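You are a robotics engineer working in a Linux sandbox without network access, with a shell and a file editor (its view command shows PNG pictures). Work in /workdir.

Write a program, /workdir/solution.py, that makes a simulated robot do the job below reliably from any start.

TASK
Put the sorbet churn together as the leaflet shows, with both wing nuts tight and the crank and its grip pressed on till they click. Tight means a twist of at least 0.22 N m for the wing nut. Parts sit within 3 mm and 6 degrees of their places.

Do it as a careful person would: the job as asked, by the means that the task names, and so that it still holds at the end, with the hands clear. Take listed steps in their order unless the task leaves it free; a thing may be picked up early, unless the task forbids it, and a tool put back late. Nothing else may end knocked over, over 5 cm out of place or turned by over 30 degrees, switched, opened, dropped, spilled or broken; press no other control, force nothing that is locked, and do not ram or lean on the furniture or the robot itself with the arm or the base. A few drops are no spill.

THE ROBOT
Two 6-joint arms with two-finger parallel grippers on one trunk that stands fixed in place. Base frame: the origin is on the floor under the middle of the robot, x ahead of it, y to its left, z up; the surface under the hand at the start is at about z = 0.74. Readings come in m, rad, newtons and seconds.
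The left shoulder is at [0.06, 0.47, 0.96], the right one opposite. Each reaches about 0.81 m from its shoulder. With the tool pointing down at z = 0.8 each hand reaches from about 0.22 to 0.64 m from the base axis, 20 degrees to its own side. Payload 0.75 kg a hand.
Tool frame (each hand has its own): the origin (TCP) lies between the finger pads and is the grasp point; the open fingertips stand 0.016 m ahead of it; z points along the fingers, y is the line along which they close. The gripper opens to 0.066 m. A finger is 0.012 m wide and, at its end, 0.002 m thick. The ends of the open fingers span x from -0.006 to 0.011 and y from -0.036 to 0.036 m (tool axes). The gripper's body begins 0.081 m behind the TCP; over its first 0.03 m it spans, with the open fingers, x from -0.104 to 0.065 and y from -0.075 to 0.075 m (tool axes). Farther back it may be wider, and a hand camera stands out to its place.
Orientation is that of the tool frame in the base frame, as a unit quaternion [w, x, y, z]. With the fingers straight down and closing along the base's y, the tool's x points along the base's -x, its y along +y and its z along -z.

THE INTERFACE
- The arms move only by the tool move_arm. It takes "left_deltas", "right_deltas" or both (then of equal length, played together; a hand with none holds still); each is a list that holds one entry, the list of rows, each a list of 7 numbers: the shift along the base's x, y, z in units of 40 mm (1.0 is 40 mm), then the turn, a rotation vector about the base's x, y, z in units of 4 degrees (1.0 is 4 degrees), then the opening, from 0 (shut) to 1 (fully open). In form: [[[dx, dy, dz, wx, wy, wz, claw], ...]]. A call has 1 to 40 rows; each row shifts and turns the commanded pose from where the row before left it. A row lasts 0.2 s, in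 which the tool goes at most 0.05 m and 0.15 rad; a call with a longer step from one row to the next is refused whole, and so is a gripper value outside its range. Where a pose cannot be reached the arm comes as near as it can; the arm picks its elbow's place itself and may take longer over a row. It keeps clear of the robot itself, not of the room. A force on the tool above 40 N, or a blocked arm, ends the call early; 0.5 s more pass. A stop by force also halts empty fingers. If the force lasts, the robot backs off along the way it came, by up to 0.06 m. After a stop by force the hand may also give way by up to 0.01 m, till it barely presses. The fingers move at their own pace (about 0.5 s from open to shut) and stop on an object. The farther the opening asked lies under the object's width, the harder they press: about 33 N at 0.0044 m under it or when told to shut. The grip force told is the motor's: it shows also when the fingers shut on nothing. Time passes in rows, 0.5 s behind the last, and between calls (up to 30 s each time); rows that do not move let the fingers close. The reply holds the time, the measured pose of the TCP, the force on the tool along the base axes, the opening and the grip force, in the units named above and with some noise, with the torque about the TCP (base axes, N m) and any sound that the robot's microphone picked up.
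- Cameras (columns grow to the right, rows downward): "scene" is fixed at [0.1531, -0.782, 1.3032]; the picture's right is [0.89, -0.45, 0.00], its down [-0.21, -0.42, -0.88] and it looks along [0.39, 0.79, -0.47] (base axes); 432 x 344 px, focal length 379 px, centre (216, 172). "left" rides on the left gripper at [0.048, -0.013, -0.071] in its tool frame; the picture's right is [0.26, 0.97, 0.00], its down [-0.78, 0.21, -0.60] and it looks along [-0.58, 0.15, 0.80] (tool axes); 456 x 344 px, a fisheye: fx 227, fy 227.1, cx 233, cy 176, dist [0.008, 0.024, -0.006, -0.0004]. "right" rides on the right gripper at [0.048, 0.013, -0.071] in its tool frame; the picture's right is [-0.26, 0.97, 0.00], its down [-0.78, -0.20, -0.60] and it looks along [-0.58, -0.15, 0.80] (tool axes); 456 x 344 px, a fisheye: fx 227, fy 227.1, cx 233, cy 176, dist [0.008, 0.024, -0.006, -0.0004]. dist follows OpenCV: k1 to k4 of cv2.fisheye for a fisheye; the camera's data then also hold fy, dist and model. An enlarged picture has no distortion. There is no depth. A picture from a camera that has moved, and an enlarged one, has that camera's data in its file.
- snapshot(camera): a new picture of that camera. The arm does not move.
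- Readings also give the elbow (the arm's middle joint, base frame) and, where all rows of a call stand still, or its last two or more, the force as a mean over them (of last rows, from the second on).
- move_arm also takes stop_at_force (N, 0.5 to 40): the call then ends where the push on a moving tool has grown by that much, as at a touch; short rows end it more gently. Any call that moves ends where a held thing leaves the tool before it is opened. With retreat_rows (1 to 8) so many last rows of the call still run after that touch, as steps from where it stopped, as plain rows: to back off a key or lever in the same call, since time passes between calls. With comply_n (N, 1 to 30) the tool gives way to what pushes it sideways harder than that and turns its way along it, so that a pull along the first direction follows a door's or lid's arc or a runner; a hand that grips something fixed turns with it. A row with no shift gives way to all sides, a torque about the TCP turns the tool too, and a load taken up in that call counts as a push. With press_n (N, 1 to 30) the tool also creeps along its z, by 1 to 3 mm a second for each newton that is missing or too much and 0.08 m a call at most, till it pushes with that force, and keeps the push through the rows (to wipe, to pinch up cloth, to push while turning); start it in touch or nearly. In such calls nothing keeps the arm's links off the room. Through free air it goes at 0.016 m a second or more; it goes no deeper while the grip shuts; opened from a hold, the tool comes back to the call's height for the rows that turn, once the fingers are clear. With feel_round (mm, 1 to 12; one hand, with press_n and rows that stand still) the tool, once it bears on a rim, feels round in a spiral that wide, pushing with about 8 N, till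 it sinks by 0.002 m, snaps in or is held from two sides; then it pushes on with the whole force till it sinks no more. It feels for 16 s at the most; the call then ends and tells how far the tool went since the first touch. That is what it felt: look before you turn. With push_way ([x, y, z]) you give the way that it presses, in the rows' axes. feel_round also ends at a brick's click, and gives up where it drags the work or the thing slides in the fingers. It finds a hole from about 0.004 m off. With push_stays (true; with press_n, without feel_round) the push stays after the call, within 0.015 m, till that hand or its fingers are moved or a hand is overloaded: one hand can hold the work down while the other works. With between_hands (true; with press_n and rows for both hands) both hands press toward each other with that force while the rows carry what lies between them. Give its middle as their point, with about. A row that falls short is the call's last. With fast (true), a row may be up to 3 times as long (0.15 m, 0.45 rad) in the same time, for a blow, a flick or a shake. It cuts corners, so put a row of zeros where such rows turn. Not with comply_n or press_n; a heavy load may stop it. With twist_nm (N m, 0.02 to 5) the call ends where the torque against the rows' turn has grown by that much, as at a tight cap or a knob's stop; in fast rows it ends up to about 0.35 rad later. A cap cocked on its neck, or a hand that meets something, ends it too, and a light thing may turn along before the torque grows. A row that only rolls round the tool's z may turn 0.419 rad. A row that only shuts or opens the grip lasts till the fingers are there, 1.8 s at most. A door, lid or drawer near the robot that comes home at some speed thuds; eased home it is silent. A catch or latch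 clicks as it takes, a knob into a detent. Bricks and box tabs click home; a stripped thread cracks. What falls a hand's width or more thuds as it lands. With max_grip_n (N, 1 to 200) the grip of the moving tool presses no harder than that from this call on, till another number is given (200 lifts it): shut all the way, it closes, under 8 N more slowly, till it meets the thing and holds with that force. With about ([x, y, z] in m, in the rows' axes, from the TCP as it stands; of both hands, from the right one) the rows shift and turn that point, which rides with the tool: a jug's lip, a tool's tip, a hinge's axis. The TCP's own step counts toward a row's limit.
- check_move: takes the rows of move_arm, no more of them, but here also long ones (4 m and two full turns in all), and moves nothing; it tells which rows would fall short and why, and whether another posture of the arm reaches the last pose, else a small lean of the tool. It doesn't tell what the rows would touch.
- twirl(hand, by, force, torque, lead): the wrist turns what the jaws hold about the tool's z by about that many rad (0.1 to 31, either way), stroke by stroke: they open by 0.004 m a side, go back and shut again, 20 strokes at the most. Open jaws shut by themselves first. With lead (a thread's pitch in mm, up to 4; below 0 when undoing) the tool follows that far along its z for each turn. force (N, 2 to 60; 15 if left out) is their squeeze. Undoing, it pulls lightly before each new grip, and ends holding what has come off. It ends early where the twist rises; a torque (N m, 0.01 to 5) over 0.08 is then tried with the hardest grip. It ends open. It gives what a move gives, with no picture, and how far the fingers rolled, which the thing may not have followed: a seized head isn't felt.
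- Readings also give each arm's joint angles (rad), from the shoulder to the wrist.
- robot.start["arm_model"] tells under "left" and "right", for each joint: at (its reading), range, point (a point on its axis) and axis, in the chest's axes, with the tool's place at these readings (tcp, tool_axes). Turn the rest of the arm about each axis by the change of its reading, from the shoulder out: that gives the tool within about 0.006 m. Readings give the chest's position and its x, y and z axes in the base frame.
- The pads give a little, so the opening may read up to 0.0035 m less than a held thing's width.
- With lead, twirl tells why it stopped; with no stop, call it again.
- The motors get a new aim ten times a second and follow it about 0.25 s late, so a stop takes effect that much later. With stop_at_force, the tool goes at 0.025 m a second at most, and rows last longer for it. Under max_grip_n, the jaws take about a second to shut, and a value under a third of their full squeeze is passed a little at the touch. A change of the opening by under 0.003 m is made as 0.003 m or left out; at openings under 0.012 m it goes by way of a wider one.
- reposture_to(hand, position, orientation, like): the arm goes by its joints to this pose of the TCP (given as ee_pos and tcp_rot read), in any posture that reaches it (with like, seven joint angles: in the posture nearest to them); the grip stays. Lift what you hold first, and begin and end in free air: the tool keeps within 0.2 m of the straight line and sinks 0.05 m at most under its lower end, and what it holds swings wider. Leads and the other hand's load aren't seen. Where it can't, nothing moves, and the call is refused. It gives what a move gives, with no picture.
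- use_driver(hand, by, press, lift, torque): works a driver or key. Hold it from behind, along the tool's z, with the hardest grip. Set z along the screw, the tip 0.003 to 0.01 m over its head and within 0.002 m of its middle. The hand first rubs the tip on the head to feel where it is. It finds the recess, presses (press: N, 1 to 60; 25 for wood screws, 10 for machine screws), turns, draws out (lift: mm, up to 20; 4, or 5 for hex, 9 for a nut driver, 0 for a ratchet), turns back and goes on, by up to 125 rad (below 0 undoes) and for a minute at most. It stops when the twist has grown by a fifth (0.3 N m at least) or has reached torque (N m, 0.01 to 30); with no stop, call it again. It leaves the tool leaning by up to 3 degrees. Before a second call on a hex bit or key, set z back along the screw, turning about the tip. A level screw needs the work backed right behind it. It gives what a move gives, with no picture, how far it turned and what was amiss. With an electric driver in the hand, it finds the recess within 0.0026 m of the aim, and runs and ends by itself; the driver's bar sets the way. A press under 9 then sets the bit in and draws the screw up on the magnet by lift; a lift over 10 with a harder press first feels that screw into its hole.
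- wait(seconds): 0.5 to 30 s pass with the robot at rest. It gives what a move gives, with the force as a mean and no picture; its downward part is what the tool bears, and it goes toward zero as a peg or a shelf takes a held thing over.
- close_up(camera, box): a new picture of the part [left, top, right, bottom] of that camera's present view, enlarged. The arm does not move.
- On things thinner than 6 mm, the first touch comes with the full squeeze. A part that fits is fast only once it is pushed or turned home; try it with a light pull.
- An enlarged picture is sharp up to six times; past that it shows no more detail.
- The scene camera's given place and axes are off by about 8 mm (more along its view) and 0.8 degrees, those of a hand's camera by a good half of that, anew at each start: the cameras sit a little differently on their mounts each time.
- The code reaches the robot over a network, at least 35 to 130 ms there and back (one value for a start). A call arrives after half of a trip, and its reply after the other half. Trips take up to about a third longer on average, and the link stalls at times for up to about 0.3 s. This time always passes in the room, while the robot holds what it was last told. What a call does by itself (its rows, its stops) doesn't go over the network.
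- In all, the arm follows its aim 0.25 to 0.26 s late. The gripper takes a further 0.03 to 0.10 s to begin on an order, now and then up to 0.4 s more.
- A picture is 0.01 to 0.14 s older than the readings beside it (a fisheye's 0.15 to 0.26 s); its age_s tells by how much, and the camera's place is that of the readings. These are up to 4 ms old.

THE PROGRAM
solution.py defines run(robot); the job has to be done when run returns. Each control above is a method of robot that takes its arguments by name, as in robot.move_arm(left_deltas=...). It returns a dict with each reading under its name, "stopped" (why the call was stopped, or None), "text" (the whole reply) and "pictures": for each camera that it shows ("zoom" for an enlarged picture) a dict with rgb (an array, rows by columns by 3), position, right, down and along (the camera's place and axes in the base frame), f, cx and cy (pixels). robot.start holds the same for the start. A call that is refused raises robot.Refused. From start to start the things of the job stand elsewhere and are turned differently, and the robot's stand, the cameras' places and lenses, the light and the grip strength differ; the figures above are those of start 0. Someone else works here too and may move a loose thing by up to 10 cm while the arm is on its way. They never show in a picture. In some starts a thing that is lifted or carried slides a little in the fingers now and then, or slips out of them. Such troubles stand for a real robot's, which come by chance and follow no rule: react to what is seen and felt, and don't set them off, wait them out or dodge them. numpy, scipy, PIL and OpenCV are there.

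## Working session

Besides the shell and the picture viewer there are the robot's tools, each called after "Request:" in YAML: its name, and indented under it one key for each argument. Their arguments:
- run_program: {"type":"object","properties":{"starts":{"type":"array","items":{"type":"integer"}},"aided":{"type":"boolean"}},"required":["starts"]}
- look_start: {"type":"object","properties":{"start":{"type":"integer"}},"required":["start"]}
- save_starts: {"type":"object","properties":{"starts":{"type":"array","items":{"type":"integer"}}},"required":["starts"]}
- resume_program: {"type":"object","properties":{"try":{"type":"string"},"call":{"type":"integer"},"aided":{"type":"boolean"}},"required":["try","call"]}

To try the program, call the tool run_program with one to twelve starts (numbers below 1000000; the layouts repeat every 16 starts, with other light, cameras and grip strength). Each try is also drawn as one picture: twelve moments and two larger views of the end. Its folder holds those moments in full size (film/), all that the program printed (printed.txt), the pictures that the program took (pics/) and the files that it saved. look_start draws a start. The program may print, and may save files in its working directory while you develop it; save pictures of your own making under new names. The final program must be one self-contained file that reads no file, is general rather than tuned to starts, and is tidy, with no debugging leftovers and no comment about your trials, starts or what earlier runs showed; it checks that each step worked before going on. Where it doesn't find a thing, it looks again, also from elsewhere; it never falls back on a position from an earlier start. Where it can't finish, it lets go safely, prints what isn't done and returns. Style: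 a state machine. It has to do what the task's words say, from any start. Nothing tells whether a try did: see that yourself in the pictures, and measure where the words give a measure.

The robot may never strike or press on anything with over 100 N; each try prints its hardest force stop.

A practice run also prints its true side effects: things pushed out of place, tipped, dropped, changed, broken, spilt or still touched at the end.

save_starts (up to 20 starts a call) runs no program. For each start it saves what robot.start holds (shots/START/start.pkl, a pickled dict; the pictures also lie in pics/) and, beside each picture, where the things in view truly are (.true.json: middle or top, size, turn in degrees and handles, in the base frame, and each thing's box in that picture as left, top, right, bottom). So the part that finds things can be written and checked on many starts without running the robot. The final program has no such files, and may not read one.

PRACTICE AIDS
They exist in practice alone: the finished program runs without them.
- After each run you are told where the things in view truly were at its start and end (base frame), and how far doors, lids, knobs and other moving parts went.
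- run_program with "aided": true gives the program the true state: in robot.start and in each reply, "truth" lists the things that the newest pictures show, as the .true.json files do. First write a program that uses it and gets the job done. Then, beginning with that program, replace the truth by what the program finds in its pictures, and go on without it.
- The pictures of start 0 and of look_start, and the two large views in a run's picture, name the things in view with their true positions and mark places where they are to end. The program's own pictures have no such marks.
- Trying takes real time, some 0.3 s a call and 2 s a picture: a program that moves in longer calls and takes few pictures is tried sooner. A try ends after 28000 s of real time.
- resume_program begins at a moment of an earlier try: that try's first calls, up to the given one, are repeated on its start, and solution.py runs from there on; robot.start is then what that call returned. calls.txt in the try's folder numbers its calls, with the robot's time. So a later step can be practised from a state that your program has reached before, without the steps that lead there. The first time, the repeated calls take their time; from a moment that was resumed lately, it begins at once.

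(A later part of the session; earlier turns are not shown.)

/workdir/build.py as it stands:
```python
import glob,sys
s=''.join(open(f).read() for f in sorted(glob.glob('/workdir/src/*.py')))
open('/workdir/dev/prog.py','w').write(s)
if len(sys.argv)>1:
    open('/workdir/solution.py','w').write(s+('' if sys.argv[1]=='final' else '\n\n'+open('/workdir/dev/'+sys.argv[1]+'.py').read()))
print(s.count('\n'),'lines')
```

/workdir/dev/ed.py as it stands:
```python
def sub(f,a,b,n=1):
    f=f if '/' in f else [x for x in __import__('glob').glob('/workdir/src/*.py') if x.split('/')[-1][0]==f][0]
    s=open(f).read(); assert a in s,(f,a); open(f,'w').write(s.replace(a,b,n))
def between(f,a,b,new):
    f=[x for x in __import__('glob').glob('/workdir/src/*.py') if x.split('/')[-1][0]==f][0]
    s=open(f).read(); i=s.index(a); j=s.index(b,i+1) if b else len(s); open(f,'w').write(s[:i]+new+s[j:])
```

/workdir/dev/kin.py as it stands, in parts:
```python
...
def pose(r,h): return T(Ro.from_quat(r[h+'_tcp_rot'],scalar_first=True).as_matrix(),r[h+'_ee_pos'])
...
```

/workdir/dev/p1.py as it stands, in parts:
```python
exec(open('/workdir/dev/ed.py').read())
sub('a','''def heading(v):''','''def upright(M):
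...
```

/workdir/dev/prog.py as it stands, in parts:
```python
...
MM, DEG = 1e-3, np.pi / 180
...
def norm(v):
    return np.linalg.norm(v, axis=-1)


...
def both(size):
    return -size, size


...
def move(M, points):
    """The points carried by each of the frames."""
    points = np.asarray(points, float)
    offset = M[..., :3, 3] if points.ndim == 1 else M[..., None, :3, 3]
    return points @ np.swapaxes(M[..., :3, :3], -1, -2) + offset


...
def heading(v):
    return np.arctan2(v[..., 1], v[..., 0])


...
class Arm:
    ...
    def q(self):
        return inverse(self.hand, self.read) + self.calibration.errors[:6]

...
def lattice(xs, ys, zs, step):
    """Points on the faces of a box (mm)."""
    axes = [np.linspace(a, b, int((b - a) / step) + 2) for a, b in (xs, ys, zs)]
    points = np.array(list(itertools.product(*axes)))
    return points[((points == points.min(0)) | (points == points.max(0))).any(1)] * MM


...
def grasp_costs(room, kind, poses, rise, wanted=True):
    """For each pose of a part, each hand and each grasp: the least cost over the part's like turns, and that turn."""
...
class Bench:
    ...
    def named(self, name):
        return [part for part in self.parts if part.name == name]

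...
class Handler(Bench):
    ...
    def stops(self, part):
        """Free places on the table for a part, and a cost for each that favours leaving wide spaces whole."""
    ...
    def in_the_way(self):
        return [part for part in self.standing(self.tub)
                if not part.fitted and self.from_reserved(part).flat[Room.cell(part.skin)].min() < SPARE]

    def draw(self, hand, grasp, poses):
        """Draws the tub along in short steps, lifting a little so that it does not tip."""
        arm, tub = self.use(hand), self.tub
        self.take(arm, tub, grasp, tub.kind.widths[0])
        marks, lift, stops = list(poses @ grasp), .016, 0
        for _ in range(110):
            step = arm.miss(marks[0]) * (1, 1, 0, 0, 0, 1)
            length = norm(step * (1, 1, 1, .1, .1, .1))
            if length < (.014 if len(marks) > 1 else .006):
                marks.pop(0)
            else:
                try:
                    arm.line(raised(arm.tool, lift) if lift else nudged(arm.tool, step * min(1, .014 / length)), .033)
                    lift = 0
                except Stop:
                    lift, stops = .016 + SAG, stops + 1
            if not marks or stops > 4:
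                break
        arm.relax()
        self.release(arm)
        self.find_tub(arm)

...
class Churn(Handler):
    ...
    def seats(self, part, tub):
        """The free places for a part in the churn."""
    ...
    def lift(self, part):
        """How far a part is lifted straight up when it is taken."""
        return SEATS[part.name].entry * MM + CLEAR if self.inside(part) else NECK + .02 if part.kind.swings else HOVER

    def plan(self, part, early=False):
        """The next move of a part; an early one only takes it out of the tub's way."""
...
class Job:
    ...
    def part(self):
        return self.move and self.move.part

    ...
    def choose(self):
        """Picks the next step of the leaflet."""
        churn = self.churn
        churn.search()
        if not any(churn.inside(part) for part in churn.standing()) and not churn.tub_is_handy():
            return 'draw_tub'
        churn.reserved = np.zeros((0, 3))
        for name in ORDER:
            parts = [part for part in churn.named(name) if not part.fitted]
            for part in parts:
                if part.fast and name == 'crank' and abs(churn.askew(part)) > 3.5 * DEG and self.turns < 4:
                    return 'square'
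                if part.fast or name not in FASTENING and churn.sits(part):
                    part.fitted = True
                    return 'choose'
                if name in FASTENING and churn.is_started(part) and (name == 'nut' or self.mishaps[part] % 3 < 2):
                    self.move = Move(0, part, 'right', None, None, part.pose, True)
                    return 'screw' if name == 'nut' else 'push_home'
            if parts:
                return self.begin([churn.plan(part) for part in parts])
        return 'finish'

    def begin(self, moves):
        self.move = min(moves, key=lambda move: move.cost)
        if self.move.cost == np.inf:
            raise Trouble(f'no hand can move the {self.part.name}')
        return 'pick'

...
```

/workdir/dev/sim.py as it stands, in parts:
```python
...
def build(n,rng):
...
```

```bash
cd /workdir; cat > /tmp/a.py <<'E'
__name__='x'
exec(open('/workdir/dev/sim.py').read())
job=build(2,np.random.default_rng(18));LOG=[]
print([(p.middle/MM,round(heading(p.pose[:,0])/DEG)) for p in job.churn.named('nut')],job.churn.front)
try:
    while job.state!='finish': job.state=getattr(job,job.state)()
except Trouble as e: print(e)
c=job.churn;p=job.part;print(p.middle/MM,c.tub.pose[:2,3]/MM,heading(c.tub.pose[:,0])/DEG,[q.middle/MM for q in c.named('nut')])
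room=c.room(p)
take=grasp_costs(room,p.kind,p.pose[None],c.lift(p))[0][0];print('take',np.isfinite(take).sum(1),take.min(1))
ends=grasp_costs(room,p.kind,c.seats(p,c.tub.pose),.03,p.kind.fitting)[0];print('ends',ends.min((0,2)))
print(len(c.stops(p)[0]))
E
python3 /tmp/a.py
```

```text
[(array([ 487., -384.,  751.]), -166), (array([ 551., -277.,  751.]), 4)] 0.22800178715057912
no hand can move the nut
[ 487. -384.  751.] [380.  -85.8] -39.7918194995572 [array([ 487., -384.,  751.]), array([ 466.1, -157.5,  935. ])]
take [0 0] [inf inf]
ends [0.1 1.9]
903
```

```bash
cd /workdir; cat > /tmp/e.py <<'E'
exec(open('/workdir/dev/ed.py').read())
sub('g','''    def draw(self, hand, grasp, poses):''','''    def crowding(self, parts):
        """Reserves the space round some parts, and returns the others that stand in it."""
        self.reserved = np.concatenate([part.middle * (1, 1, 0) + lattice(both(50), both(50), (0, 0), 4) for part in parts])
        return [part for part in self.in_the_way() if part not in parts]

    def draw(self, hand, grasp, poses):''')
sub('i','''                return self.begin([churn.plan(part) for part in parts])
''','''                moves = [churn.plan(part) for part in parts]
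                if all(move.cost == np.inf for move in moves):
                    moves += [churn.plan(other, early=True) for other in churn.crowding(parts)]
                return self.begin(moves)
''')
E
python3 /tmp/e.py; python3 build.py e2; cat >> /tmp/a.py <<'E'
E
python3 dev/sim.py 18; cat > /tmp/b.py <<'E'
__name__='x'
exec(open('/workdir/dev/sim.py').read())
job=build(2,np.random.default_rng(18));c=job.churn
n=c.named('nut')[0]
for p in c.parts: print(p.name,round(norm(p.skin[::3,None,:2]-n.skin[None,::3,:2]).min()/MM),end='; ')
E
python3 /tmp/b.py
```

```text
2353 lines
18 52s caR0_0 paR0_0 paR10_10 paR10_10 drawl40e1.13 caR0>0 paR0>0 paR0>0 paR20>20 paL30>30 daL1>90 liR10>10 brL30>30 buR5>5 nuR0>0 crR0_0 nuR0>0 crR45_45 crR0>0 grR37>50
tub 315; pack 197; pack 410; pack 222; pack 528; can 293; lid 158; bridge 642; dasher 732; crank 3; grip 100; bush 117; nut 0; nut 98; 
```

```bash
cd /workdir; for d in runs/042_*; do echo "$d: $(cut -c1-60 $d/printed.txt | head -9 | tr '\n' ';')"; done; grep -h "CHECK pack" runs/042_*/log.txt | sed 's/mid.*truth/ /' | cut -c1-75 | sed 's/  */ /g' | awk '{printf "%s | ",$0; if(NR%2==0)print ""}' | sed 's/CHECK pack miss//g; s/\[(.pack[^|]*|/|/g' | head -40
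```

```text
runs/042_start17: pick: the bush is not where it was;The churn is put together.;
runs/042_start19: check: the pack is beside its place;pick: the pack has slipped out of the fingers;check: the pack is beside its place;pick: the lid has slipped out of the fingers;The churn is put together.;
runs/042_start20: pick: the pack has slipped out of the fingers;pick: the crank has slipped out of the fingers;pick: the fingers did not get to the grip;pick: the right arm stopped: stopped in row 14 (right hand):;pick: the right arm has no clear way;pick: the fingers did not get to the grip;pick: the fingers did not get to the grip;pick: something is in the way of the right hand;pick: the fingers did not get to the grip;
runs/042_start21: check: the pack is beside its place;pick: the left arm stopped: stopped in row 1 (left hand): th;insert: the left arm stopped: stopped in row 1 (left hand): ;insert: the bridge cannot be brought to its place as it is h;put_back: the left arm stopped: stopped in row 7 (left hand);insert: the bridge cannot be brought to its place as it is h;pick: something is in the way of the left hand;pick: something is in the way of the left hand;pick: the bridge is not where it was;
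runs/042_start24: set_down: the pack is not where it was;recover: the pack is not to be found;choose: the pack is not to be found;choose: the pack is not to be found;choose: the pack is not to be found;choose: the pack is not to be found;choose: the pack is not to be found;choose: the pack is not to be found;Not fitted: can, pack, pack, pack, pack, dasher, lid, bridge;
runs/042_start25: check: the pack is beside its place;check: the pack is beside its place;pick: the left arm stopped: stopped in row 1 (left hand): th;The churn is put together.;
runs/042_start26: pick: the can has slipped out of the fingers;pick: the pack has slipped out of the fingers;pick: the left arm stopped: stopped in row 1 (left hand): th;The churn is put together.;
runs/042_start27: The churn is put together.;
runs/042_start28: pick: the can has slipped out of the fingers;pick: the pack has slipped out of the fingers;pick: the dasher has slipped out of the fingers;pick: the fingers did not get to the crank;pick: the fingers did not get to the crank;pick: the fingers did not get to the crank;pick: the right arm has no clear way;pick: the right arm has no clear way;pick: the right arm has no clear way;
runs/042_start29: pick: the dasher has slipped out of the fingers;pick: the grip is not where it was;The churn is put together.;
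runs/042_start30: check: the pack is beside its place;pick: the pack has slipped out of the fingers;check: the pack is beside its place;pick: the fingers did not get to the grip;pick: the grip is not where it was;pick: the fingers did not get to the grip;pick: the right arm stopped: stopped in row 24 (right hand):;pick: the right arm has no clear way;pick: the fingers did not get to the grip;
runs/042_start31: check: the pack is beside its place;check: the pack is beside its place;pick: the lid is not where it was;pick: the crank has slipped out of the fingers;pick: the fingers did not get to the grip;The churn is put together.;
 [-1.2 0.7 0.3 -0.2 0.1 0.1] |  [ 0.6 1. -1.1 -0.3 -0.5 0.6] | 
 [ 0. 0.9 -0.6 -0.1 0.1 0.4] |  [ 0.5 0.3 -0.2 -0.4 -0.3 -0.7] | 
 [-0.3 -0.2 -0.7 0.2 -0. -0. ] |  [ 1.9 0. -0.2 -0.1 -0.2 0.7] | 
 [ 1.3 2.2 -0.6 -0. 0.1 1. ] |  [ 1.6 3. -0.9 0.1 0.1 1.7] | 
 [ 0.2 0.5 -0.3 0.2 -0.1 -0.2] |  [ 0.6 -2.4 0.1 -0. -0.4 -0.1] | 
 [ 0.7 -0.2 0.3 -0. -0.2 -0.3] |  [ 0.4 2.2 -1.1 -0.4 -0.5 -2.1] | 
 [ 0.1 -0.1 0.5 -0.2 0.2 0.9] |  [-0.7 1.4 0.1 -0.2 -0.1 0. ] | 
 [-1.1 0.1 -0.2 -0.2 -0.2 -0.7] |  [-1.4 0.7 -0.1 -0.4 0. 0. ] | 
 [-0.1 0.4 -0.2 -0.2 0. 0.3] |  [-1.1 -0.3 -0.4 -0.1 -0.2 -0.9] | 
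 [ 1.6 2. -0.3 -0. -0.1 1.3] |  [ 0.4 1.3 0. 0.1 -0.2 -0.3] | 
 [ 0.7 2.9 -0.4 -0. 0.1 -0.2] |  [ 3. 2.6 -0.5 0.1 -0. 0.1] | 
 [-2. 0.7 -0.5 -0.3 0. -0.8] |  [ 0.9 -0.3 -0.9 -0.4 -0.2 -0.5] | 
 [-0.5 0.5 -0.2 -0. -0.2 0.5] |  [ 0.2 -0.5 -0.3 -0.1 0. -0. ] | 
 [-1. -0.3 -0.3 -0.2 -0.4 0. ] |  [ 0.3 -0.9 -1.2 -0.5 -0.3 -0.4] | 
 [-0.5 0.4 -0.3 -0. -0.2 0.8] |  [ 2. 0.2 -0.2 0.1 -0.4 -1. ] | 
 [-0.1 2. -0.6 -0.4 -0.1 -0.8] |  [ 0.4 -1.3 -0.4 -0.2 -0.3 0.2] | 
 [-0.9 0.6 -0.3 0.1 0.2 1.3] |  [-1.6 -0.2 -0.8 -0.5 0.2 -1.5] | 
 [ 0.2 1.3 -0.2 0.6 0.2 -0.1] |  [ 2.1 -0.3 -0.3 -0.3 -0.3 0.2] | 
 [ 0.1 0.9 0.2 -0.1 -0. -0.9] |  [ 1.3 -1.2 -1. -0.2 -0. -0.3] | 
 [ 0.7 1.6 -0.2 -0.1 -0. 0.1] |  [-0.4 0.8 -0.3 -0.4 -0.1 0.7] | 
 [-0.6 -1.4 -0.1 0.1 -0.2 -1.1] |  [ 1.6 -1.2 -0.9 -0.5 -0.2 -0.2] | 
 [-2.5 0.6 -0.4 0.3 0.1 1.1] |  [-1.3 -3.3 -0.9 0.1 0. -1.8] | 
 [ 0.6 1.4 -0.8 -0.2 0.2 -0.5] |  [ 0.3 -1.9 -0.3 -0.2 0.1 0.2] | 
 [ 1.1 3.5 -0.5 0.1 0.2 0.5] |  [ 0.8 0.6 -0.5 0.1 0.1 0.6] | 
 [-2.3 0. 0.1 0.4 -0.1 -0.6] |  [ 1.1 2.2 -0.3 -0.2 -0.1 1. ] | 
 [ 0.6 -0.8 -0.7 -0.5 -0.3 0.1] |  [-0.6 1. -0.3 -0.2 -0.1 -0.2] | 
 [ 0.1 2.6 -0.2 0.1 -0.3 0.1] |  [ 0.7 1.4 -0.2 -0.2 -0.1 -0.3] | 
 [-0.4 -0. -1.5 -0.5 0.2 0.4] | 
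```

```bash
cd /workdir; python3 build.py e2; rm -rf src_044; cp -r src src_044; df -h . | tail -1
```

```text
2353 lines
/dev/vda        252G   20G   62G  25% /
```

Request:
run_program:
  starts: [32,33,34,36,37,38,39,40,44,45,46,47]
  aided: true

```text
start 32: the program ran to its end; ended at 1758 s after 1357 calls; force stops 5, the hardest at 40 N; side effects: none; picture: runs/044_start32/film.png
truly, at the start (base frame, m): churn tub middle [0.607, 0.059, 0.839], turned -90.0 degrees; churn can middle [0.418, -0.118, 0.804], turned -3.0 degrees; cold pack middle [0.686, -0.181, 0.814], turned 107.0 degrees; cold pack middle [0.411, 0.018, 0.814], turned -108.0 degrees; cold pack middle [0.439, -0.211, 0.814], turned 5.0 degrees; cold pack middle [0.42, 0.164, 0.814], turned -138.0 degrees; dasher middle [0.588, 0.401, 0.747], turned -90.0 degrees; can lid middle [0.563, -0.135, 0.755], turned -84.0 degrees; churn bridge middle [0.532, 0.281, 0.749], turned -178.0 degrees; brass bush middle [0.583, -0.392, 0.751], turned -132.0 degrees; wing nut middle [0.672, -0.356, 0.751], turned -75.0 degrees; wing nut middle [0.38, -0.322, 0.751], turned 75.0 degrees; crank middle [0.584, -0.261, 0.751], turned -126.0 degrees; crank grip middle [0.472, -0.304, 0.754], turned -129.0 degrees; folded blue t-shirt middle [0.531, -0.555, 0.771], turned -89.0 degrees; folded blue t-shirt middle [0.53, -0.563, 0.75], turned -91.0 degrees
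truly, at the end (base frame, m): churn tub middle [0.426, -0.103, 0.839], turned -48.0 degrees; churn can middle [0.426, -0.102, 0.822], turned 53.0 degrees; cold pack middle [0.488, -0.105, 0.832], turned 88.0 degrees; cold pack middle [0.364, -0.098, 0.832], turned -94.0 degrees; cold pack middle [0.421, -0.163, 0.832], turned -3.0 degrees; cold pack middle [0.429, -0.041, 0.832], turned 176.0 degrees; dasher middle [0.426, -0.103, 0.861], turned 132.0 degrees; can lid middle [0.426, -0.103, 0.893], turned -43.0 degrees; churn bridge middle [0.426, -0.103, 0.921], turned 131.0 degrees; brass bush middle [0.426, -0.103, 0.925], turned -84.0 degrees; wing nut middle [0.351, -0.019, 0.935], turned -121.0 degrees; wing nut middle [0.5, -0.187, 0.935], turned 94.0 degrees; crank middle [0.398, -0.125, 0.962], turned -52.0 degrees; crank grip middle [0.369, -0.149, 0.981], turned -163.0 degrees
check: the pack is beside its place
click: the crank has missed its seat
insert: the crank does not sit in the fingers as it should
insert: the crank does not sit in the fingers as it should
check: the grip is beside its place
The churn is put together.

start 33: the program ran to its end; ended at 1748 s after 1384 calls; force stops 0; side effects: none; picture: runs/044_start33/film.png
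truly, at the start (base frame, m): churn tub middle [0.615, 0.096, 0.839], turned -97.0 degrees; churn can middle [0.433, -0.121, 0.804], turned -4.0 degrees; cold pack middle [0.682, -0.253, 0.814], turned 9.0 degrees; cold pack middle [0.44, -0.005, 0.814], turned -134.0 degrees; cold pack middle [0.43, -0.22, 0.814], turned -15.0 degrees; cold pack middle [0.42, 0.134, 0.814], turned -41.0 degrees; dasher middle [0.595, 0.427, 0.747], turned -73.0 degrees; can lid middle [0.599, -0.127, 0.755], turned -145.0 degrees; churn bridge middle [0.511, 0.298, 0.749], turned -177.0 degrees; brass bush middle [0.459, -0.293, 0.751], turned -2.0 degrees; wing nut middle [0.693, -0.382, 0.751], turned -94.0 degrees; wing nut middle [0.389, -0.337, 0.751], turned -79.0 degrees; crank middle [0.544, -0.301, 0.758], turned -90.0 degrees; crank grip middle [0.607, -0.38, 0.753], turned -95.0 degrees
truly, at the end (base frame, m): churn tub middle [0.423, -0.1, 0.839], turned -46.0 degrees; churn can middle [0.423, -0.099, 0.822], turned 22.0 degrees; cold pack middle [0.486, -0.101, 0.832], turned 90.0 degrees; cold pack middle [0.361, -0.101, 0.832], turned -91.0 degrees; cold pack middle [0.421, -0.162, 0.832], turned -1.0 degrees; dasher middle [0.423, -0.1, 0.861], turned 131.0 degrees; can lid middle [0.423, -0.1, 0.893], turned 117.0 degrees; churn bridge middle [0.424, -0.101, 0.921], turned 134.0 degrees; brass bush middle [0.423, -0.101, 0.925], turned 39.0 degrees; wing nut middle [0.345, -0.02, 0.935], turned 111.0 degrees; wing nut middle [0.502, -0.18, 0.935], turned -71.0 degrees; crank middle [0.397, -0.124, 0.962], turned -49.0 degrees; crank grip middle [0.368, -0.15, 0.981], turned -77.0 degrees
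pick: the can has slipped out of the fingers
pick: the can is not where it was
check: the pack is beside its place
check: the pack is beside its place
pick: the bridge has slipped out of the fingers
The churn is put together.

start 34: the program ran to its end; ended at 1851 s after 1464 calls; force stops 0; side effects: none; picture: runs/044_start34/film.png
truly, at the start (base frame, m): churn tub middle [0.518, 0.066, 0.839], turned -89.0 degrees; churn can middle [0.293, -0.095, 0.804], turned -162.0 degrees; cold pack middle [0.462, -0.13, 0.814], turned 93.0 degrees; cold pack middle [0.297, 0.035, 0.814], turned -94.0 degrees; cold pack middle [0.299, -0.192, 0.814], turned -5.0 degrees; cold pack middle [0.325, 0.171, 0.814], turned 135.0 degrees; dasher middle [0.511, 0.399, 0.747], turned -78.0 degrees; can lid middle [0.563, -0.179, 0.755], turned -173.0 degrees; churn bridge middle [0.482, 0.287, 0.749], turned -177.0 degrees; brass bush middle [0.361, -0.305, 0.751], turned -2.0 degrees; wing nut middle [0.487, -0.384, 0.751], turned -166.0 degrees; wing nut middle [0.551, -0.277, 0.751], turned 4.0 degrees; crank middle [0.478, -0.333, 0.751], turned 179.0 degrees; crank grip middle [0.618, -0.351, 0.754], turned -83.0 degrees
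truly, at the end (base frame, m): churn tub middle [0.37, -0.09, 0.839], turned -38.0 degrees; churn can middle [0.371, -0.089, 0.822], turned -156.0 degrees; cold pack middle [0.43, -0.08, 0.832], turned 98.0 degrees; cold pack middle [0.308, -0.097, 0.832], turned -83.0 degrees; cold pack middle [0.377, -0.149, 0.832], turned 8.0 degrees; dasher middle [0.37, -0.089, 0.861], turned -37.0 degrees; can lid middle [0.37, -0.088, 0.893], turned -120.0 degrees; churn bridge middle [0.369, -0.089, 0.921], turned 143.0 degrees; brass bush middle [0.37, -0.089, 0.925], turned -3.0 degrees; wing nut middle [0.281, -0.021, 0.935], turned -140.0 degrees; crank middle [0.348, -0.116, 0.962], turned -38.0 degrees; crank grip middle [0.325, -0.146, 0.981], turned -111.0 degrees
draw_tub: the tub is not to be seen
insert: the can does not go in
insert: the can does not go in
insert: the can does not go in
check: the pack is beside its place
check: the pack is beside its place
check: the pack is beside its place
pick: the lid is not where it was
The churn is put together.

start 36: the program ran to its end; ended at 1670 s after 1238 calls; force stops 0; side effects: none; picture: runs/044_start36/film.png
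truly, at the start (base frame, m): churn tub middle [0.496, 0.068, 0.839], turned -83.0 degrees; churn can middle [0.303, -0.089, 0.804], turned 176.0 degrees; cold pack middle [0.415, -0.243, 0.814], turned 176.0 degrees; cold pack middle [0.325, 0.057, 0.814], turned -86.0 degrees; cold pack middle [0.527, -0.374, 0.814], turned -176.0 degrees; cold pack middle [0.297, 0.215, 0.814], turned 86.0 degrees; dasher middle [0.493, 0.347, 0.747], turned -79.0 degrees; can lid middle [0.493, -0.139, 0.755], turned -90.0 degrees; churn bridge middle [0.516, 0.245, 0.749], turned -179.0 degrees; brass bush middle [0.382, -0.369, 0.751], turned -75.0 degrees; wing nut middle [0.294, -0.171, 0.751], turned 8.0 degrees; wing nut middle [0.313, -0.259, 0.751], turned -74.0 degrees; crank middle [0.513, -0.321, 0.758], turned -88.0 degrees; crank grip middle [0.294, -0.334, 0.754], turned -5.0 degrees
truly, at the end (base frame, m): churn tub middle [0.393, -0.081, 0.839], turned -40.0 degrees; churn can middle [0.394, -0.081, 0.822], turned 152.0 degrees; cold pack middle [0.388, -0.018, 0.832], turned -175.0 degrees; cold pack middle [0.329, -0.085, 0.832], turned -88.0 degrees; cold pack middle [0.398, -0.143, 0.832], turned 5.0 degrees; cold pack middle [0.455, -0.077, 0.832], turned 94.0 degrees; dasher middle [0.393, -0.081, 0.861], turned 139.0 degrees; can lid middle [0.393, -0.081, 0.893], turned -71.0 degrees; churn bridge middle [0.393, -0.08, 0.921], turned 140.0 degrees; brass bush middle [0.393, -0.081, 0.925], turned 67.0 degrees; wing nut middle [0.308, -0.009, 0.935], turned -113.0 degrees; wing nut middle [0.478, -0.154, 0.935], turned -175.0 degrees; crank middle [0.371, -0.109, 0.962], turned -38.0 degrees; crank grip middle [0.348, -0.139, 0.981], turned -43.0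 degrees
pick: the can is not where it was
push_home: the grip is not where it was
push_home: the grip is not where it was
The churn is put together.

start 37: the program ran to its end; ended at 1217 s after 926 calls; force stops 4, the hardest at 40 N; side effects: none; picture: runs/044_start37/film.png
truly, at the start (base frame, m): churn tub middle [0.613, 0.041, 0.839], turned -70.0 degrees; churn can middle [0.41, -0.144, 0.804], turned 168.0 degrees; cold pack middle [0.57, -0.29, 0.814], turned -180.0 degrees; cold pack middle [0.394, -0.026, 0.814], turned -89.0 degrees; cold pack middle [0.43, -0.27, 0.814], turned 0.0 degrees; cold pack middle [0.442, 0.118, 0.814], turned -92.0 degrees; dasher middle [0.614, 0.376, 0.747], turned -107.0 degrees; can lid middle [0.688, -0.192, 0.755], turned -59.0 degrees; churn bridge middle [0.526, 0.233, 0.749], turned 179.0 degrees; brass bush middle [0.582, -0.435, 0.751], turned -101.0 degrees; wing nut middle [0.771, -0.319, 0.751], turned -172.0 degrees; wing nut middle [0.503, -0.437, 0.751], turned -111.0 degrees; crank middle [0.569, -0.358, 0.758], turned -96.0 degrees; crank grip middle [0.395, -0.379, 0.753], turned 169.0 degrees; folded blue t-shirt middle [0.531, -0.605, 0.771], turned -89.0 degrees; folded blue t-shirt middle [0.53, -0.613, 0.75], turned -91.0 degrees
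truly, at the end (base frame, m): churn tub middle [0.418, -0.103, 0.839], turned -46.0 degrees; churn can middle [0.418, -0.102, 0.822], turned -135.0 degrees; cold pack middle [0.357, -0.101, 0.832], turned -91.0 degrees; cold pack middle [0.419, -0.163, 0.832], turned 0.0 degrees; cold pack middle [0.481, -0.105, 0.832], turned 89.0 degrees; can lid middle [0.419, -0.103, 0.893], turned -16.0 degrees; churn bridge middle [0.419, -0.104, 0.921], turned 134.0 degrees; brass bush middle [0.419, -0.104, 0.925], turned -28.0 degrees; wing nut middle [0.771, -0.319, 0.751], turned -172.0 degrees; wing nut middle [0.497, -0.183, 0.935], turned -85.0 degrees; crank middle [0.569, -0.358, 0.758], turned -96.0 degrees; crank grip middle [0.395, -0.379, 0.753], turned 169.0 degrees
check: the pack is beside its place
insert: the dasher cannot be brought to its place as it is held
put_back: there is no place to set the dasher down
choose: no hand can move the nut
choose: no hand can move the nut
choose: no hand can move the nut
choose: no hand can move the nut
choose: no hand can move the nut
choose: no hand can move the nut
choose: no hand can move the nut
choose: no hand can move the nut
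Not fitted: nut, crank, grip

start 38: the program ran to its end; ended at 1459 s after 1082 calls; force stops 1, the hardest at 40 N; side effects: none; picture: runs/044_start38/film.png
truly, at the start (base frame, m): churn tub middle [0.498, 0.036, 0.839], turned -103.0 degrees; churn can middle [0.34, -0.17, 0.804], turned 0.0 degrees; cold pack middle [0.47, -0.29, 0.814], turned 180.0 degrees; cold pack middle [0.302, -0.069, 0.814], turned -154.0 degrees; cold pack middle [0.327, -0.262, 0.814], turned -9.0 degrees; cold pack middle [0.295, 0.113, 0.814], turned 102.0 degrees; dasher middle [0.523, 0.374, 0.747], turned -98.0 degrees; can lid middle [0.479, -0.187, 0.755], turned -28.0 degrees; churn bridge middle [0.481, 0.241, 0.749], turned 180.0 degrees; brass bush middle [0.301, -0.321, 0.751], turned -84.0 degrees; wing nut middle [0.349, -0.441, 0.751], turned -51.0 degrees; wing nut middle [0.364, -0.361, 0.751], turned -131.0 degrees; crank middle [0.464, -0.374, 0.758], turned -79.0 degrees; crank grip middle [0.548, -0.374, 0.753], turned 156.0 degrees; sorbet churn leaflet middle [0.76, -0.225, 0.873], turned -93.0 degrees
truly, at the end (base frame, m): churn tub middle [0.375, -0.099, 0.839], turned -43.0 degrees; churn can middle [0.375, -0.099, 0.822], turned 0.0 degrees; cold pack middle [0.372, -0.037, 0.832], turned -178.0 degrees; cold pack middle [0.314, -0.1, 0.832], turned -88.0 degrees; cold pack middle [0.378, -0.16, 0.832], turned 2.0 degrees; cold pack middle [0.437, -0.096, 0.832], turned 93.0 degrees; dasher middle [0.375, -0.099, 0.861], turned 132.0 degrees; can lid middle [0.375, -0.099, 0.893], turned -12.0 degrees; churn bridge middle [0.375, -0.099, 0.921], turned 137.0 degrees; brass bush middle [0.375, -0.099, 0.925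], turned -122.0 degrees; wing nut middle [0.457, -0.176, 0.935], turned 6.0 degrees; wing nut middle [0.294, -0.023, 0.935], turned -142.0 degrees; crank middle [0.35, -0.124, 0.962], turned -45.0 degrees; crank grip middle [0.323, -0.151, 0.981], turned -60.0 degrees; folded blue t-shirt middle [0.431, -0.605, 0.771], turned -89.0 degrees
The churn is put together.

start 39: the program ran to its end; ended at 1531 s after 1125 calls; force stops 3, the hardest at 40 N; side effects: none; picture: runs/044_start39/film.png
truly, at the start (base frame, m): churn tub middle [0.508, -0.069, 0.839], turned -6.0 degrees; churn can middle [0.317, -0.273, 0.804], turned -10.0 degrees; cold pack middle [0.597, -0.285, 0.814], turned 51.0 degrees; cold pack middle [0.301, -0.111, 0.814], turned -162.0 degrees; cold pack middle [0.324, -0.369, 0.814], turned -1.0 degrees; cold pack middle [0.323, 0.038, 0.814], turned -85.0 degrees; dasher middle [0.471, 0.275, 0.747], turned -80.0 degrees; can lid middle [0.464, -0.302, 0.755], turned -106.0 degrees; churn bridge middle [0.489, 0.139, 0.749], turned 175.0 degrees; brass bush middle [0.594, -0.509, 0.751], turned 5.0 degrees; wing nut middle [0.378, -0.538, 0.751], turned -123.0 degrees; wing nut middle [0.297, -0.542, 0.751], turned 128.0 degrees; crank middle [0.464, -0.436, 0.751], turned -121.0 degrees; crank grip middle [0.282, -0.44, 0.753], turned 164.0 degrees
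truly, at the end (base frame, m): churn tub middle [0.361, -0.078, 0.839], turned -37.0 degrees; churn can middle [0.361, -0.078, 0.822], turned -17.0 degrees; cold pack middle [0.423, -0.072, 0.832], turned 98.0 degrees; cold pack middle [0.352, -0.016, 0.832], turned -172.0 degrees; cold pack middle [0.369, -0.141, 0.832], turned 8.0 degrees; cold pack middle [0.298, -0.087, 0.832], turned -82.0 degrees; dasher middle [0.361, -0.079, 0.861], turned -38.0 degrees; can lid middle [0.361, -0.079, 0.893], turned -68.0 degrees; churn bridge middle [0.361, -0.079, 0.921], turned 143.0 degrees; brass bush middle [0.361, -0.08, 0.925], turned 35.0 degrees; wing nut middle [0.271, -0.011, 0.935], turned -137.0 degrees; wing nut middle [0.45, -0.146, 0.935], turned -173.0 degrees; crank middle [0.34, -0.108, 0.962], turned -37.0 degrees; crank grip middle [0.317, -0.138, 0.981], turned -90.0 degrees; folded blue t-shirt middle [0.431, -0.705, 0.771], turned -89.0 degrees
check: the pack is beside its place
The churn is put together.

start 40: the program ran to its end; ended at 1350 s after 994 calls; force stops 0; side effects: none; picture: runs/044_start40/film.png
truly, at the start (base frame, m): churn tub middle [0.485, 0.005, 0.839], turned -98.0 degrees; churn can middle [0.269, -0.181, 0.804], turned -36.0 degrees; cold pack middle [0.444, -0.292, 0.814], turned 78.0 degrees; cold pack middle [0.289, -0.047, 0.814], turned -87.0 degrees; cold pack middle [0.335, -0.353, 0.814], turned -7.0 degrees; cold pack middle [0.29, 0.064, 0.814], turned 15.0 degrees; dasher middle [0.52, 0.282, 0.747], turned -83.0 degrees; can lid middle [0.567, -0.244, 0.755], turned 129.0 degrees; churn bridge middle [0.395, 0.185, 0.749], turned -178.0 degrees; brass bush middle [0.346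, -0.497, 0.751], turned -11.0 degrees; wing nut middle [0.581, -0.462, 0.751], turned -29.0 degrees; wing nut middle [0.506, -0.487, 0.751], turned 132.0 degrees; crank middle [0.497, -0.39, 0.758], turned -75.0 degrees; crank grip middle [0.378, -0.433, 0.753], turned -133.0 degrees
truly, at the end (base frame, m): churn tub middle [0.369, -0.096, 0.839], turned -42.0 degrees; churn can middle [0.369, -0.095, 0.822], turned -37.0 degrees; cold pack middle [0.431, -0.093, 0.832], turned 95.0 degrees; cold pack middle [0.306, -0.098, 0.832], turned -88.0 degrees; cold pack middle [0.373, -0.159, 0.832], turned 5.0 degrees; dasher middle [0.369, -0.095, 0.861], turned 139.0 degrees; can lid middle [0.369, -0.095, 0.893], turned 177.0 degrees; churn bridge middle [0.368, -0.095, 0.921], turned 137.0 degrees; brass bush middle [0.368, -0.095, 0.925], turned 68.0 degrees; wing nut middle [0.452, -0.171, 0.935], turned 3.0 degrees; wing nut middle [0.286, -0.02, 0.935], turned 178.0 degrees; crank middle [0.345, -0.122, 0.962], turned -41.0 degrees; crank grip middle [0.321, -0.15, 0.981], turned 177.0 degrees; folded blue t-shirt middle [0.431, -0.655, 0.771], turned -89.0 degrees
The churn is put together.

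start 44: the program ran to its end; ended at 1813 s after 1356 calls; force stops 2, the hardest at 40 N; side effects: none; picture: runs/044_start44/film.png
truly, at the start (base frame, m): churn tub middle [0.448, 0.064, 0.839], turned -89.0 degrees; churn can middle [0.283, -0.183, 0.804], turned -13.0 degrees; cold pack middle [0.439, -0.291, 0.814], turned 174.0 degrees; cold pack middle [0.277, -0.005, 0.814], turned 167.0 degrees; cold pack middle [0.278, -0.272, 0.814], turned -1.0 degrees; cold pack middle [0.26, 0.145, 0.814], turned -121.0 degrees; dasher middle [0.439, 0.348, 0.747], turned -78.0 degrees; can lid middle [0.463, -0.149, 0.755], turned -17.0 degrees; churn bridge middle [0.38, 0.248, 0.749], turned 179.0 degrees; brass bush middle [0.329, -0.365, 0.751], turned 50.0 degrees; wing nut middle [0.543, -0.325, 0.751], turned -56.0 degrees; wing nut middle [0.25, -0.087, 0.751], turned -166.0 degrees; crank middle [0.424, -0.409, 0.751], turned -24.0 degrees; crank grip middle [0.534, -0.447, 0.753], turned -45.0 degrees
truly, at the end (base frame, m): churn tub middle [0.371, -0.102, 0.839], turned -43.0 degrees; churn can middle [0.371, -0.102, 0.822], turned -13.0 degrees; cold pack middle [0.368, -0.04, 0.832], turned -179.0 degrees; cold pack middle [0.308, -0.101, 0.832], turned -88.0 degrees; cold pack middle [0.374, -0.164, 0.832], turned 2.0 degrees; cold pack middle [0.432, -0.099, 0.832], turned 92.0 degrees; dasher middle [0.371, -0.103, 0.861], turned -47.0 degrees; can lid middle [0.371, -0.102, 0.893], turned 46.0 degrees; churn bridge middle [0.371, -0.103, 0.921], turned -43.0 degrees; brass bush middle [0.371, -0.102, 0.925], turned 112.0 degrees; wing nut middle [0.453, -0.179, 0.935], turned -1.0 degrees; wing nut middle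 [0.29, -0.025, 0.935], turned -157.0 degrees; crank middle [0.347, -0.128, 0.962], turned -44.0 degrees; crank grip middle [0.534, -0.447, 0.753], turned -45.0 degrees; folded blue t-shirt middle [0.371, -0.613, 0.771], turned -92.0 degrees; folded blue t-shirt middle [0.379, -0.615, 0.75], turned -91.0 degrees
check: the pack is beside its place
check: the pack is beside its place
pick: the grip is not where it was
pick: the grip is not where it was
pick: the grip is not where it was
pick: the grip is not where it was
pick: the grip is not where it was
pick: the grip is not where it was
pick: the grip is not where it was
pick: the grip is not where it was
Not fitted: grip

start 45: the program ran to its end; ended at 1555 s after 1212 calls; force stops 0; side effects: none; picture: runs/044_start45/film.png
truly, at the start (base frame, m): churn tub middle [0.539, 0.152, 0.839], turned -84.0 degrees; churn can middle [0.379, -0.062, 0.804], turned 18.0 degrees; cold pack middle [0.617, -0.202, 0.814], turned 172.0 degrees; cold pack middle [0.354, 0.069, 0.814], turned 100.0 degrees; cold pack middle [0.378, -0.16, 0.814], turned 2.0 degrees; cold pack middle [0.374, 0.231, 0.814], turned 84.0 degrees; dasher middle [0.537, 0.477, 0.747], turned -113.0 degrees; can lid middle [0.618, -0.097, 0.755], turned 72.0 degrees; churn bridge middle [0.515, 0.346, 0.749], turned 179.0 degrees; brass bush middle [0.42, -0.239, 0.751], turned 167.0 degrees; wing nut middle [0.375, -0.308, 0.751], turned 99.0 degrees; wing nut middle [0.468, -0.334, 0.751], turned 179.0 degrees; crank middle [0.505, -0.263, 0.758], turned -84.0 degrees; crank grip middle [0.347, -0.245, 0.754], turned -152.0 degrees
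truly, at the end (base frame, m): churn tub middle [0.369, -0.066, 0.839], turned -47.0 degrees; churn can middle [0.37, -0.066, 0.822], turned -12.0 degrees; cold pack middle [0.43, -0.069, 0.832], turned 89.0 degrees; cold pack middle [0.306, -0.062, 0.832], turned -92.0 degrees; cold pack middle [0.367, -0.128, 0.832], turned -2.0 degrees; cold pack middle [0.371, -0.006, 0.832], turned 176.0 degrees; dasher middle [0.369, -0.067, 0.861], turned 128.0 degrees; can lid middle [0.369, -0.067, 0.893], turned 83.0 degrees; churn bridge middle [0.369, -0.067, 0.921], turned 133.0 degrees; brass bush middle [0.368, -0.068, 0.925], turned -142.0 degrees; wing nut middle [0.293, 0.016, 0.935], turned -109.0 degrees; wing nut middle [0.445, -0.149, 0.935], turned -162.0 degrees; crank middle [0.341, -0.09, 0.962], turned -51.0 degrees; crank grip middle [0.312, -0.114, 0.981], turned -124.0 degrees
check: the pack is beside its place
check: the pack is beside its place
The churn is put together.

start 46: the program ran to its end; ended at 1349 s after 907 calls; force stops 0; side effects: none; picture: runs/044_start46/film.png
truly, at the start (base frame, m): churn tub middle [0.465, 0.032, 0.839], turned -99.0 degrees; churn can middle [0.272, -0.176, 0.804], turned 6.0 degrees; cold pack middle [0.408, -0.2, 0.814], turned -121.0 degrees; cold pack middle [0.266, -0.07, 0.814], turned -19.0 degrees; cold pack middle [0.28, -0.27, 0.814], turned 0.0 degrees; cold pack middle [0.267, 0.111, 0.814], turned 46.0 degrees; dasher middle [0.428, 0.373, 0.747], turned -63.0 degrees; can lid middle [0.531, -0.263, 0.755], turned 7.0 degrees; churn bridge middle [0.329, 0.244, 0.749], turned 180.0 degrees; brass bush middle [0.289, -0.4, 0.751], turned -90.0 degrees; wing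 nut middle [0.312, -0.343, 0.751], turned -7.0 degrees; wing nut middle [0.401, -0.444, 0.751], turned 105.0 degrees; crank middle [0.495, -0.411, 0.751], turned 15.0 degrees; crank grip middle [0.221, -0.349, 0.753], turned -178.0 degrees
truly, at the end (base frame, m): churn tub middle [0.372, -0.088, 0.839], turned -46.0 degrees; churn can middle [0.375, -0.084, 0.825], turned 18.0 degrees; cold pack middle [0.308, -0.086, 0.832], turned -91.0 degrees; cold pack middle [0.373, -0.025, 0.832], turned 180.0 degrees; cold pack middle [0.369, -0.148, 0.832], turned 0.0 degrees; cold pack middle [0.434, -0.087, 0.832], turned 89.0 degrees; dasher middle [0.377, -0.081, 0.864], turned -150.0 degrees; can lid middle [0.378, -0.08, 0.895], turned 20.0 degrees; churn bridge middle [0.383, -0.075, 0.92], turned -37.0 degrees; brass bush middle [0.289, -0.4, 0.751], turned -90.0 degrees; wing nut middle [0.312, -0.343, 0.751], turned -7.0 degrees; wing nut middle [0.401, -0.444, 0.751], turned 105.0 degrees; crank middle [0.495, -0.411, 0.751], turned 15.0 degrees; crank grip middle [0.221, -0.349, 0.753], turned -178.0 degrees; folded blue t-shirt middle [0.381, -0.605, 0.771], turned -89.0 degrees; folded blue t-shirt middle [0.38, -0.613, 0.75], turned -91.0 degrees
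insert: the bridge does not go in
recover: the bridge has slipped out of the fingers
pick: the bridge is not where it was
recover: the bridge is not to be found
choose: the bridge is not to be found
choose: no hand can move the bridge
choose: no hand can move the bridge
choose: no hand can move the bridge
Not fitted: bridge, bush, nut, nut, crank, grip

start 47: the program ran to its end; ended at 1592 s after 1184 calls; force stops 0; side effects: none; picture: runs/044_start47/film.png
truly, at the start (base frame, m): churn tub middle [0.464, -0.052, 0.839], turned 2.0 degrees; churn can middle [0.287, -0.224, 0.804], turned -5.0 degrees; cold pack middle [0.403, -0.321, 0.814], turned 169.0 degrees; cold pack middle [0.232, -0.079, 0.814], turned -75.0 degrees; cold pack middle [0.272, -0.329, 0.814], turned -15.0 degrees; cold pack middle [0.228, 0.1, 0.814], turned -100.0 degrees; dasher middle [0.374, 0.243, 0.747], turned -99.0 degrees; can lid middle [0.526, -0.311, 0.755], turned -92.0 degrees; churn bridge middle [0.427, 0.1, 0.749], turned -1.0 degrees; brass bush middle [0.555, -0.491, 0.751], turned -95.0 degrees; wing nut middle [0.346, -0.471, 0.751], turned 132.0 degrees; wing nut middle [0.271, -0.485, 0.751], turned 108.0 degrees; crank middle [0.469, -0.446, 0.751], turned 55.0 degrees; crank grip middle [0.227, -0.414, 0.753], turned -140.0 degrees; folded blue t-shirt middle [0.381, -0.655, 0.771], turned -89.0 degrees; sorbet churn leaflet middle [0.72, -0.278, 0.873], turned -87.0 degrees
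truly, at the end (base frame, m): churn tub middle [0.379, -0.098, 0.839], turned -42.0 degrees; churn can middle [0.38, -0.099, 0.822], turned -3.0 degrees; cold pack middle [0.376, -0.035, 0.832], turned -177.0 degrees; cold pack middle [0.316, -0.1, 0.832], turned -87.0 degrees; cold pack middle [0.382, -0.158, 0.832], turned 2.0 degrees; cold pack middle [0.441, -0.096, 0.832], turned 94.0 degrees; can lid middle [0.38, -0.098, 0.893], turned -62.0 degrees; churn bridge middle [0.38, -0.099, 0.921], turned -42.0 degrees; brass bush middle [0.38, -0.098, 0.925], turned -71.0 degrees; wing nut middle [0.462, -0.174, 0.935], turned -174.0 degrees; wing nut middle [0.297, -0.023, 0.935], turned -135.0 degrees; crank middle [0.357, -0.124, 0.962], turned -42.0 degrees; crank grip middle [0.618, -0.5, 0.753], turned -149.0 degrees; folded blue t-shirt middle [0.379, -0.661, 0.771], turned -91.0 degrees; folded blue t-shirt middle [0.38, -0.665, 0.75], turned -92.0 degrees
pick: the lid is not where it was
pick: the grip is not where it was
pick: something is in the way of the right hand
pick: the grip is not where it was
pick: the grip is not where it was
pick: the grip is not where it was
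pick: the grip is not where it was
pick: the grip is not where it was
pick: the grip is not where it was
Not fitted: grip
```

```bash
cd /workdir; wc -l src/*.py; ls runs | tail -15; cat dev/lg.sh
```

```text
   166 src/a_geometry.py
   279 src/b_shapes.py
   317 src/c_vision.py
   215 src/d_arm.py
   218 src/e_plan.py
   268 src/f_bench.py
   273 src/g_hands.py
   428 src/h_churn.py
   189 src/i_job.py
  2353 total
043_start24
043_start28
043_start30
044_start32
044_start33
044_start34
044_start36
044_start37
044_start38
044_start39
044_start40
044_start44
044_start45
044_start46
044_start47
# lg.sh run from-pattern [to]  : log without calls (with 'to': with calls)
f=$(ls -d /workdir/runs/$1* | head -1)/log.txt
if [ -z "$3" ]; then sed -n "/$2/,\$p" $f | grep -v '^#\|== choose\|== draw_tub\|^ *miss'; else sed -n "/$2/,/$3/p" $f; fi | sed "s/'stops so far[^']*'//; s/ \[\]//" | sed 's/ want.*//; s/ sd\[[^]]*\]//; s/  */ /g; s/\[ /[/g; s/ \]/]/g; s/ cpu[0-9]*//; s/ move / /; s/-0\. /0 /g; s/\. / /g; s/\.\]/]/g; s/, / /g' | awk '/^ miss/{printf "%s",$0;next}{printf "\n%s",$0}END{print ""}' | cut -c1-${W:-190}
```

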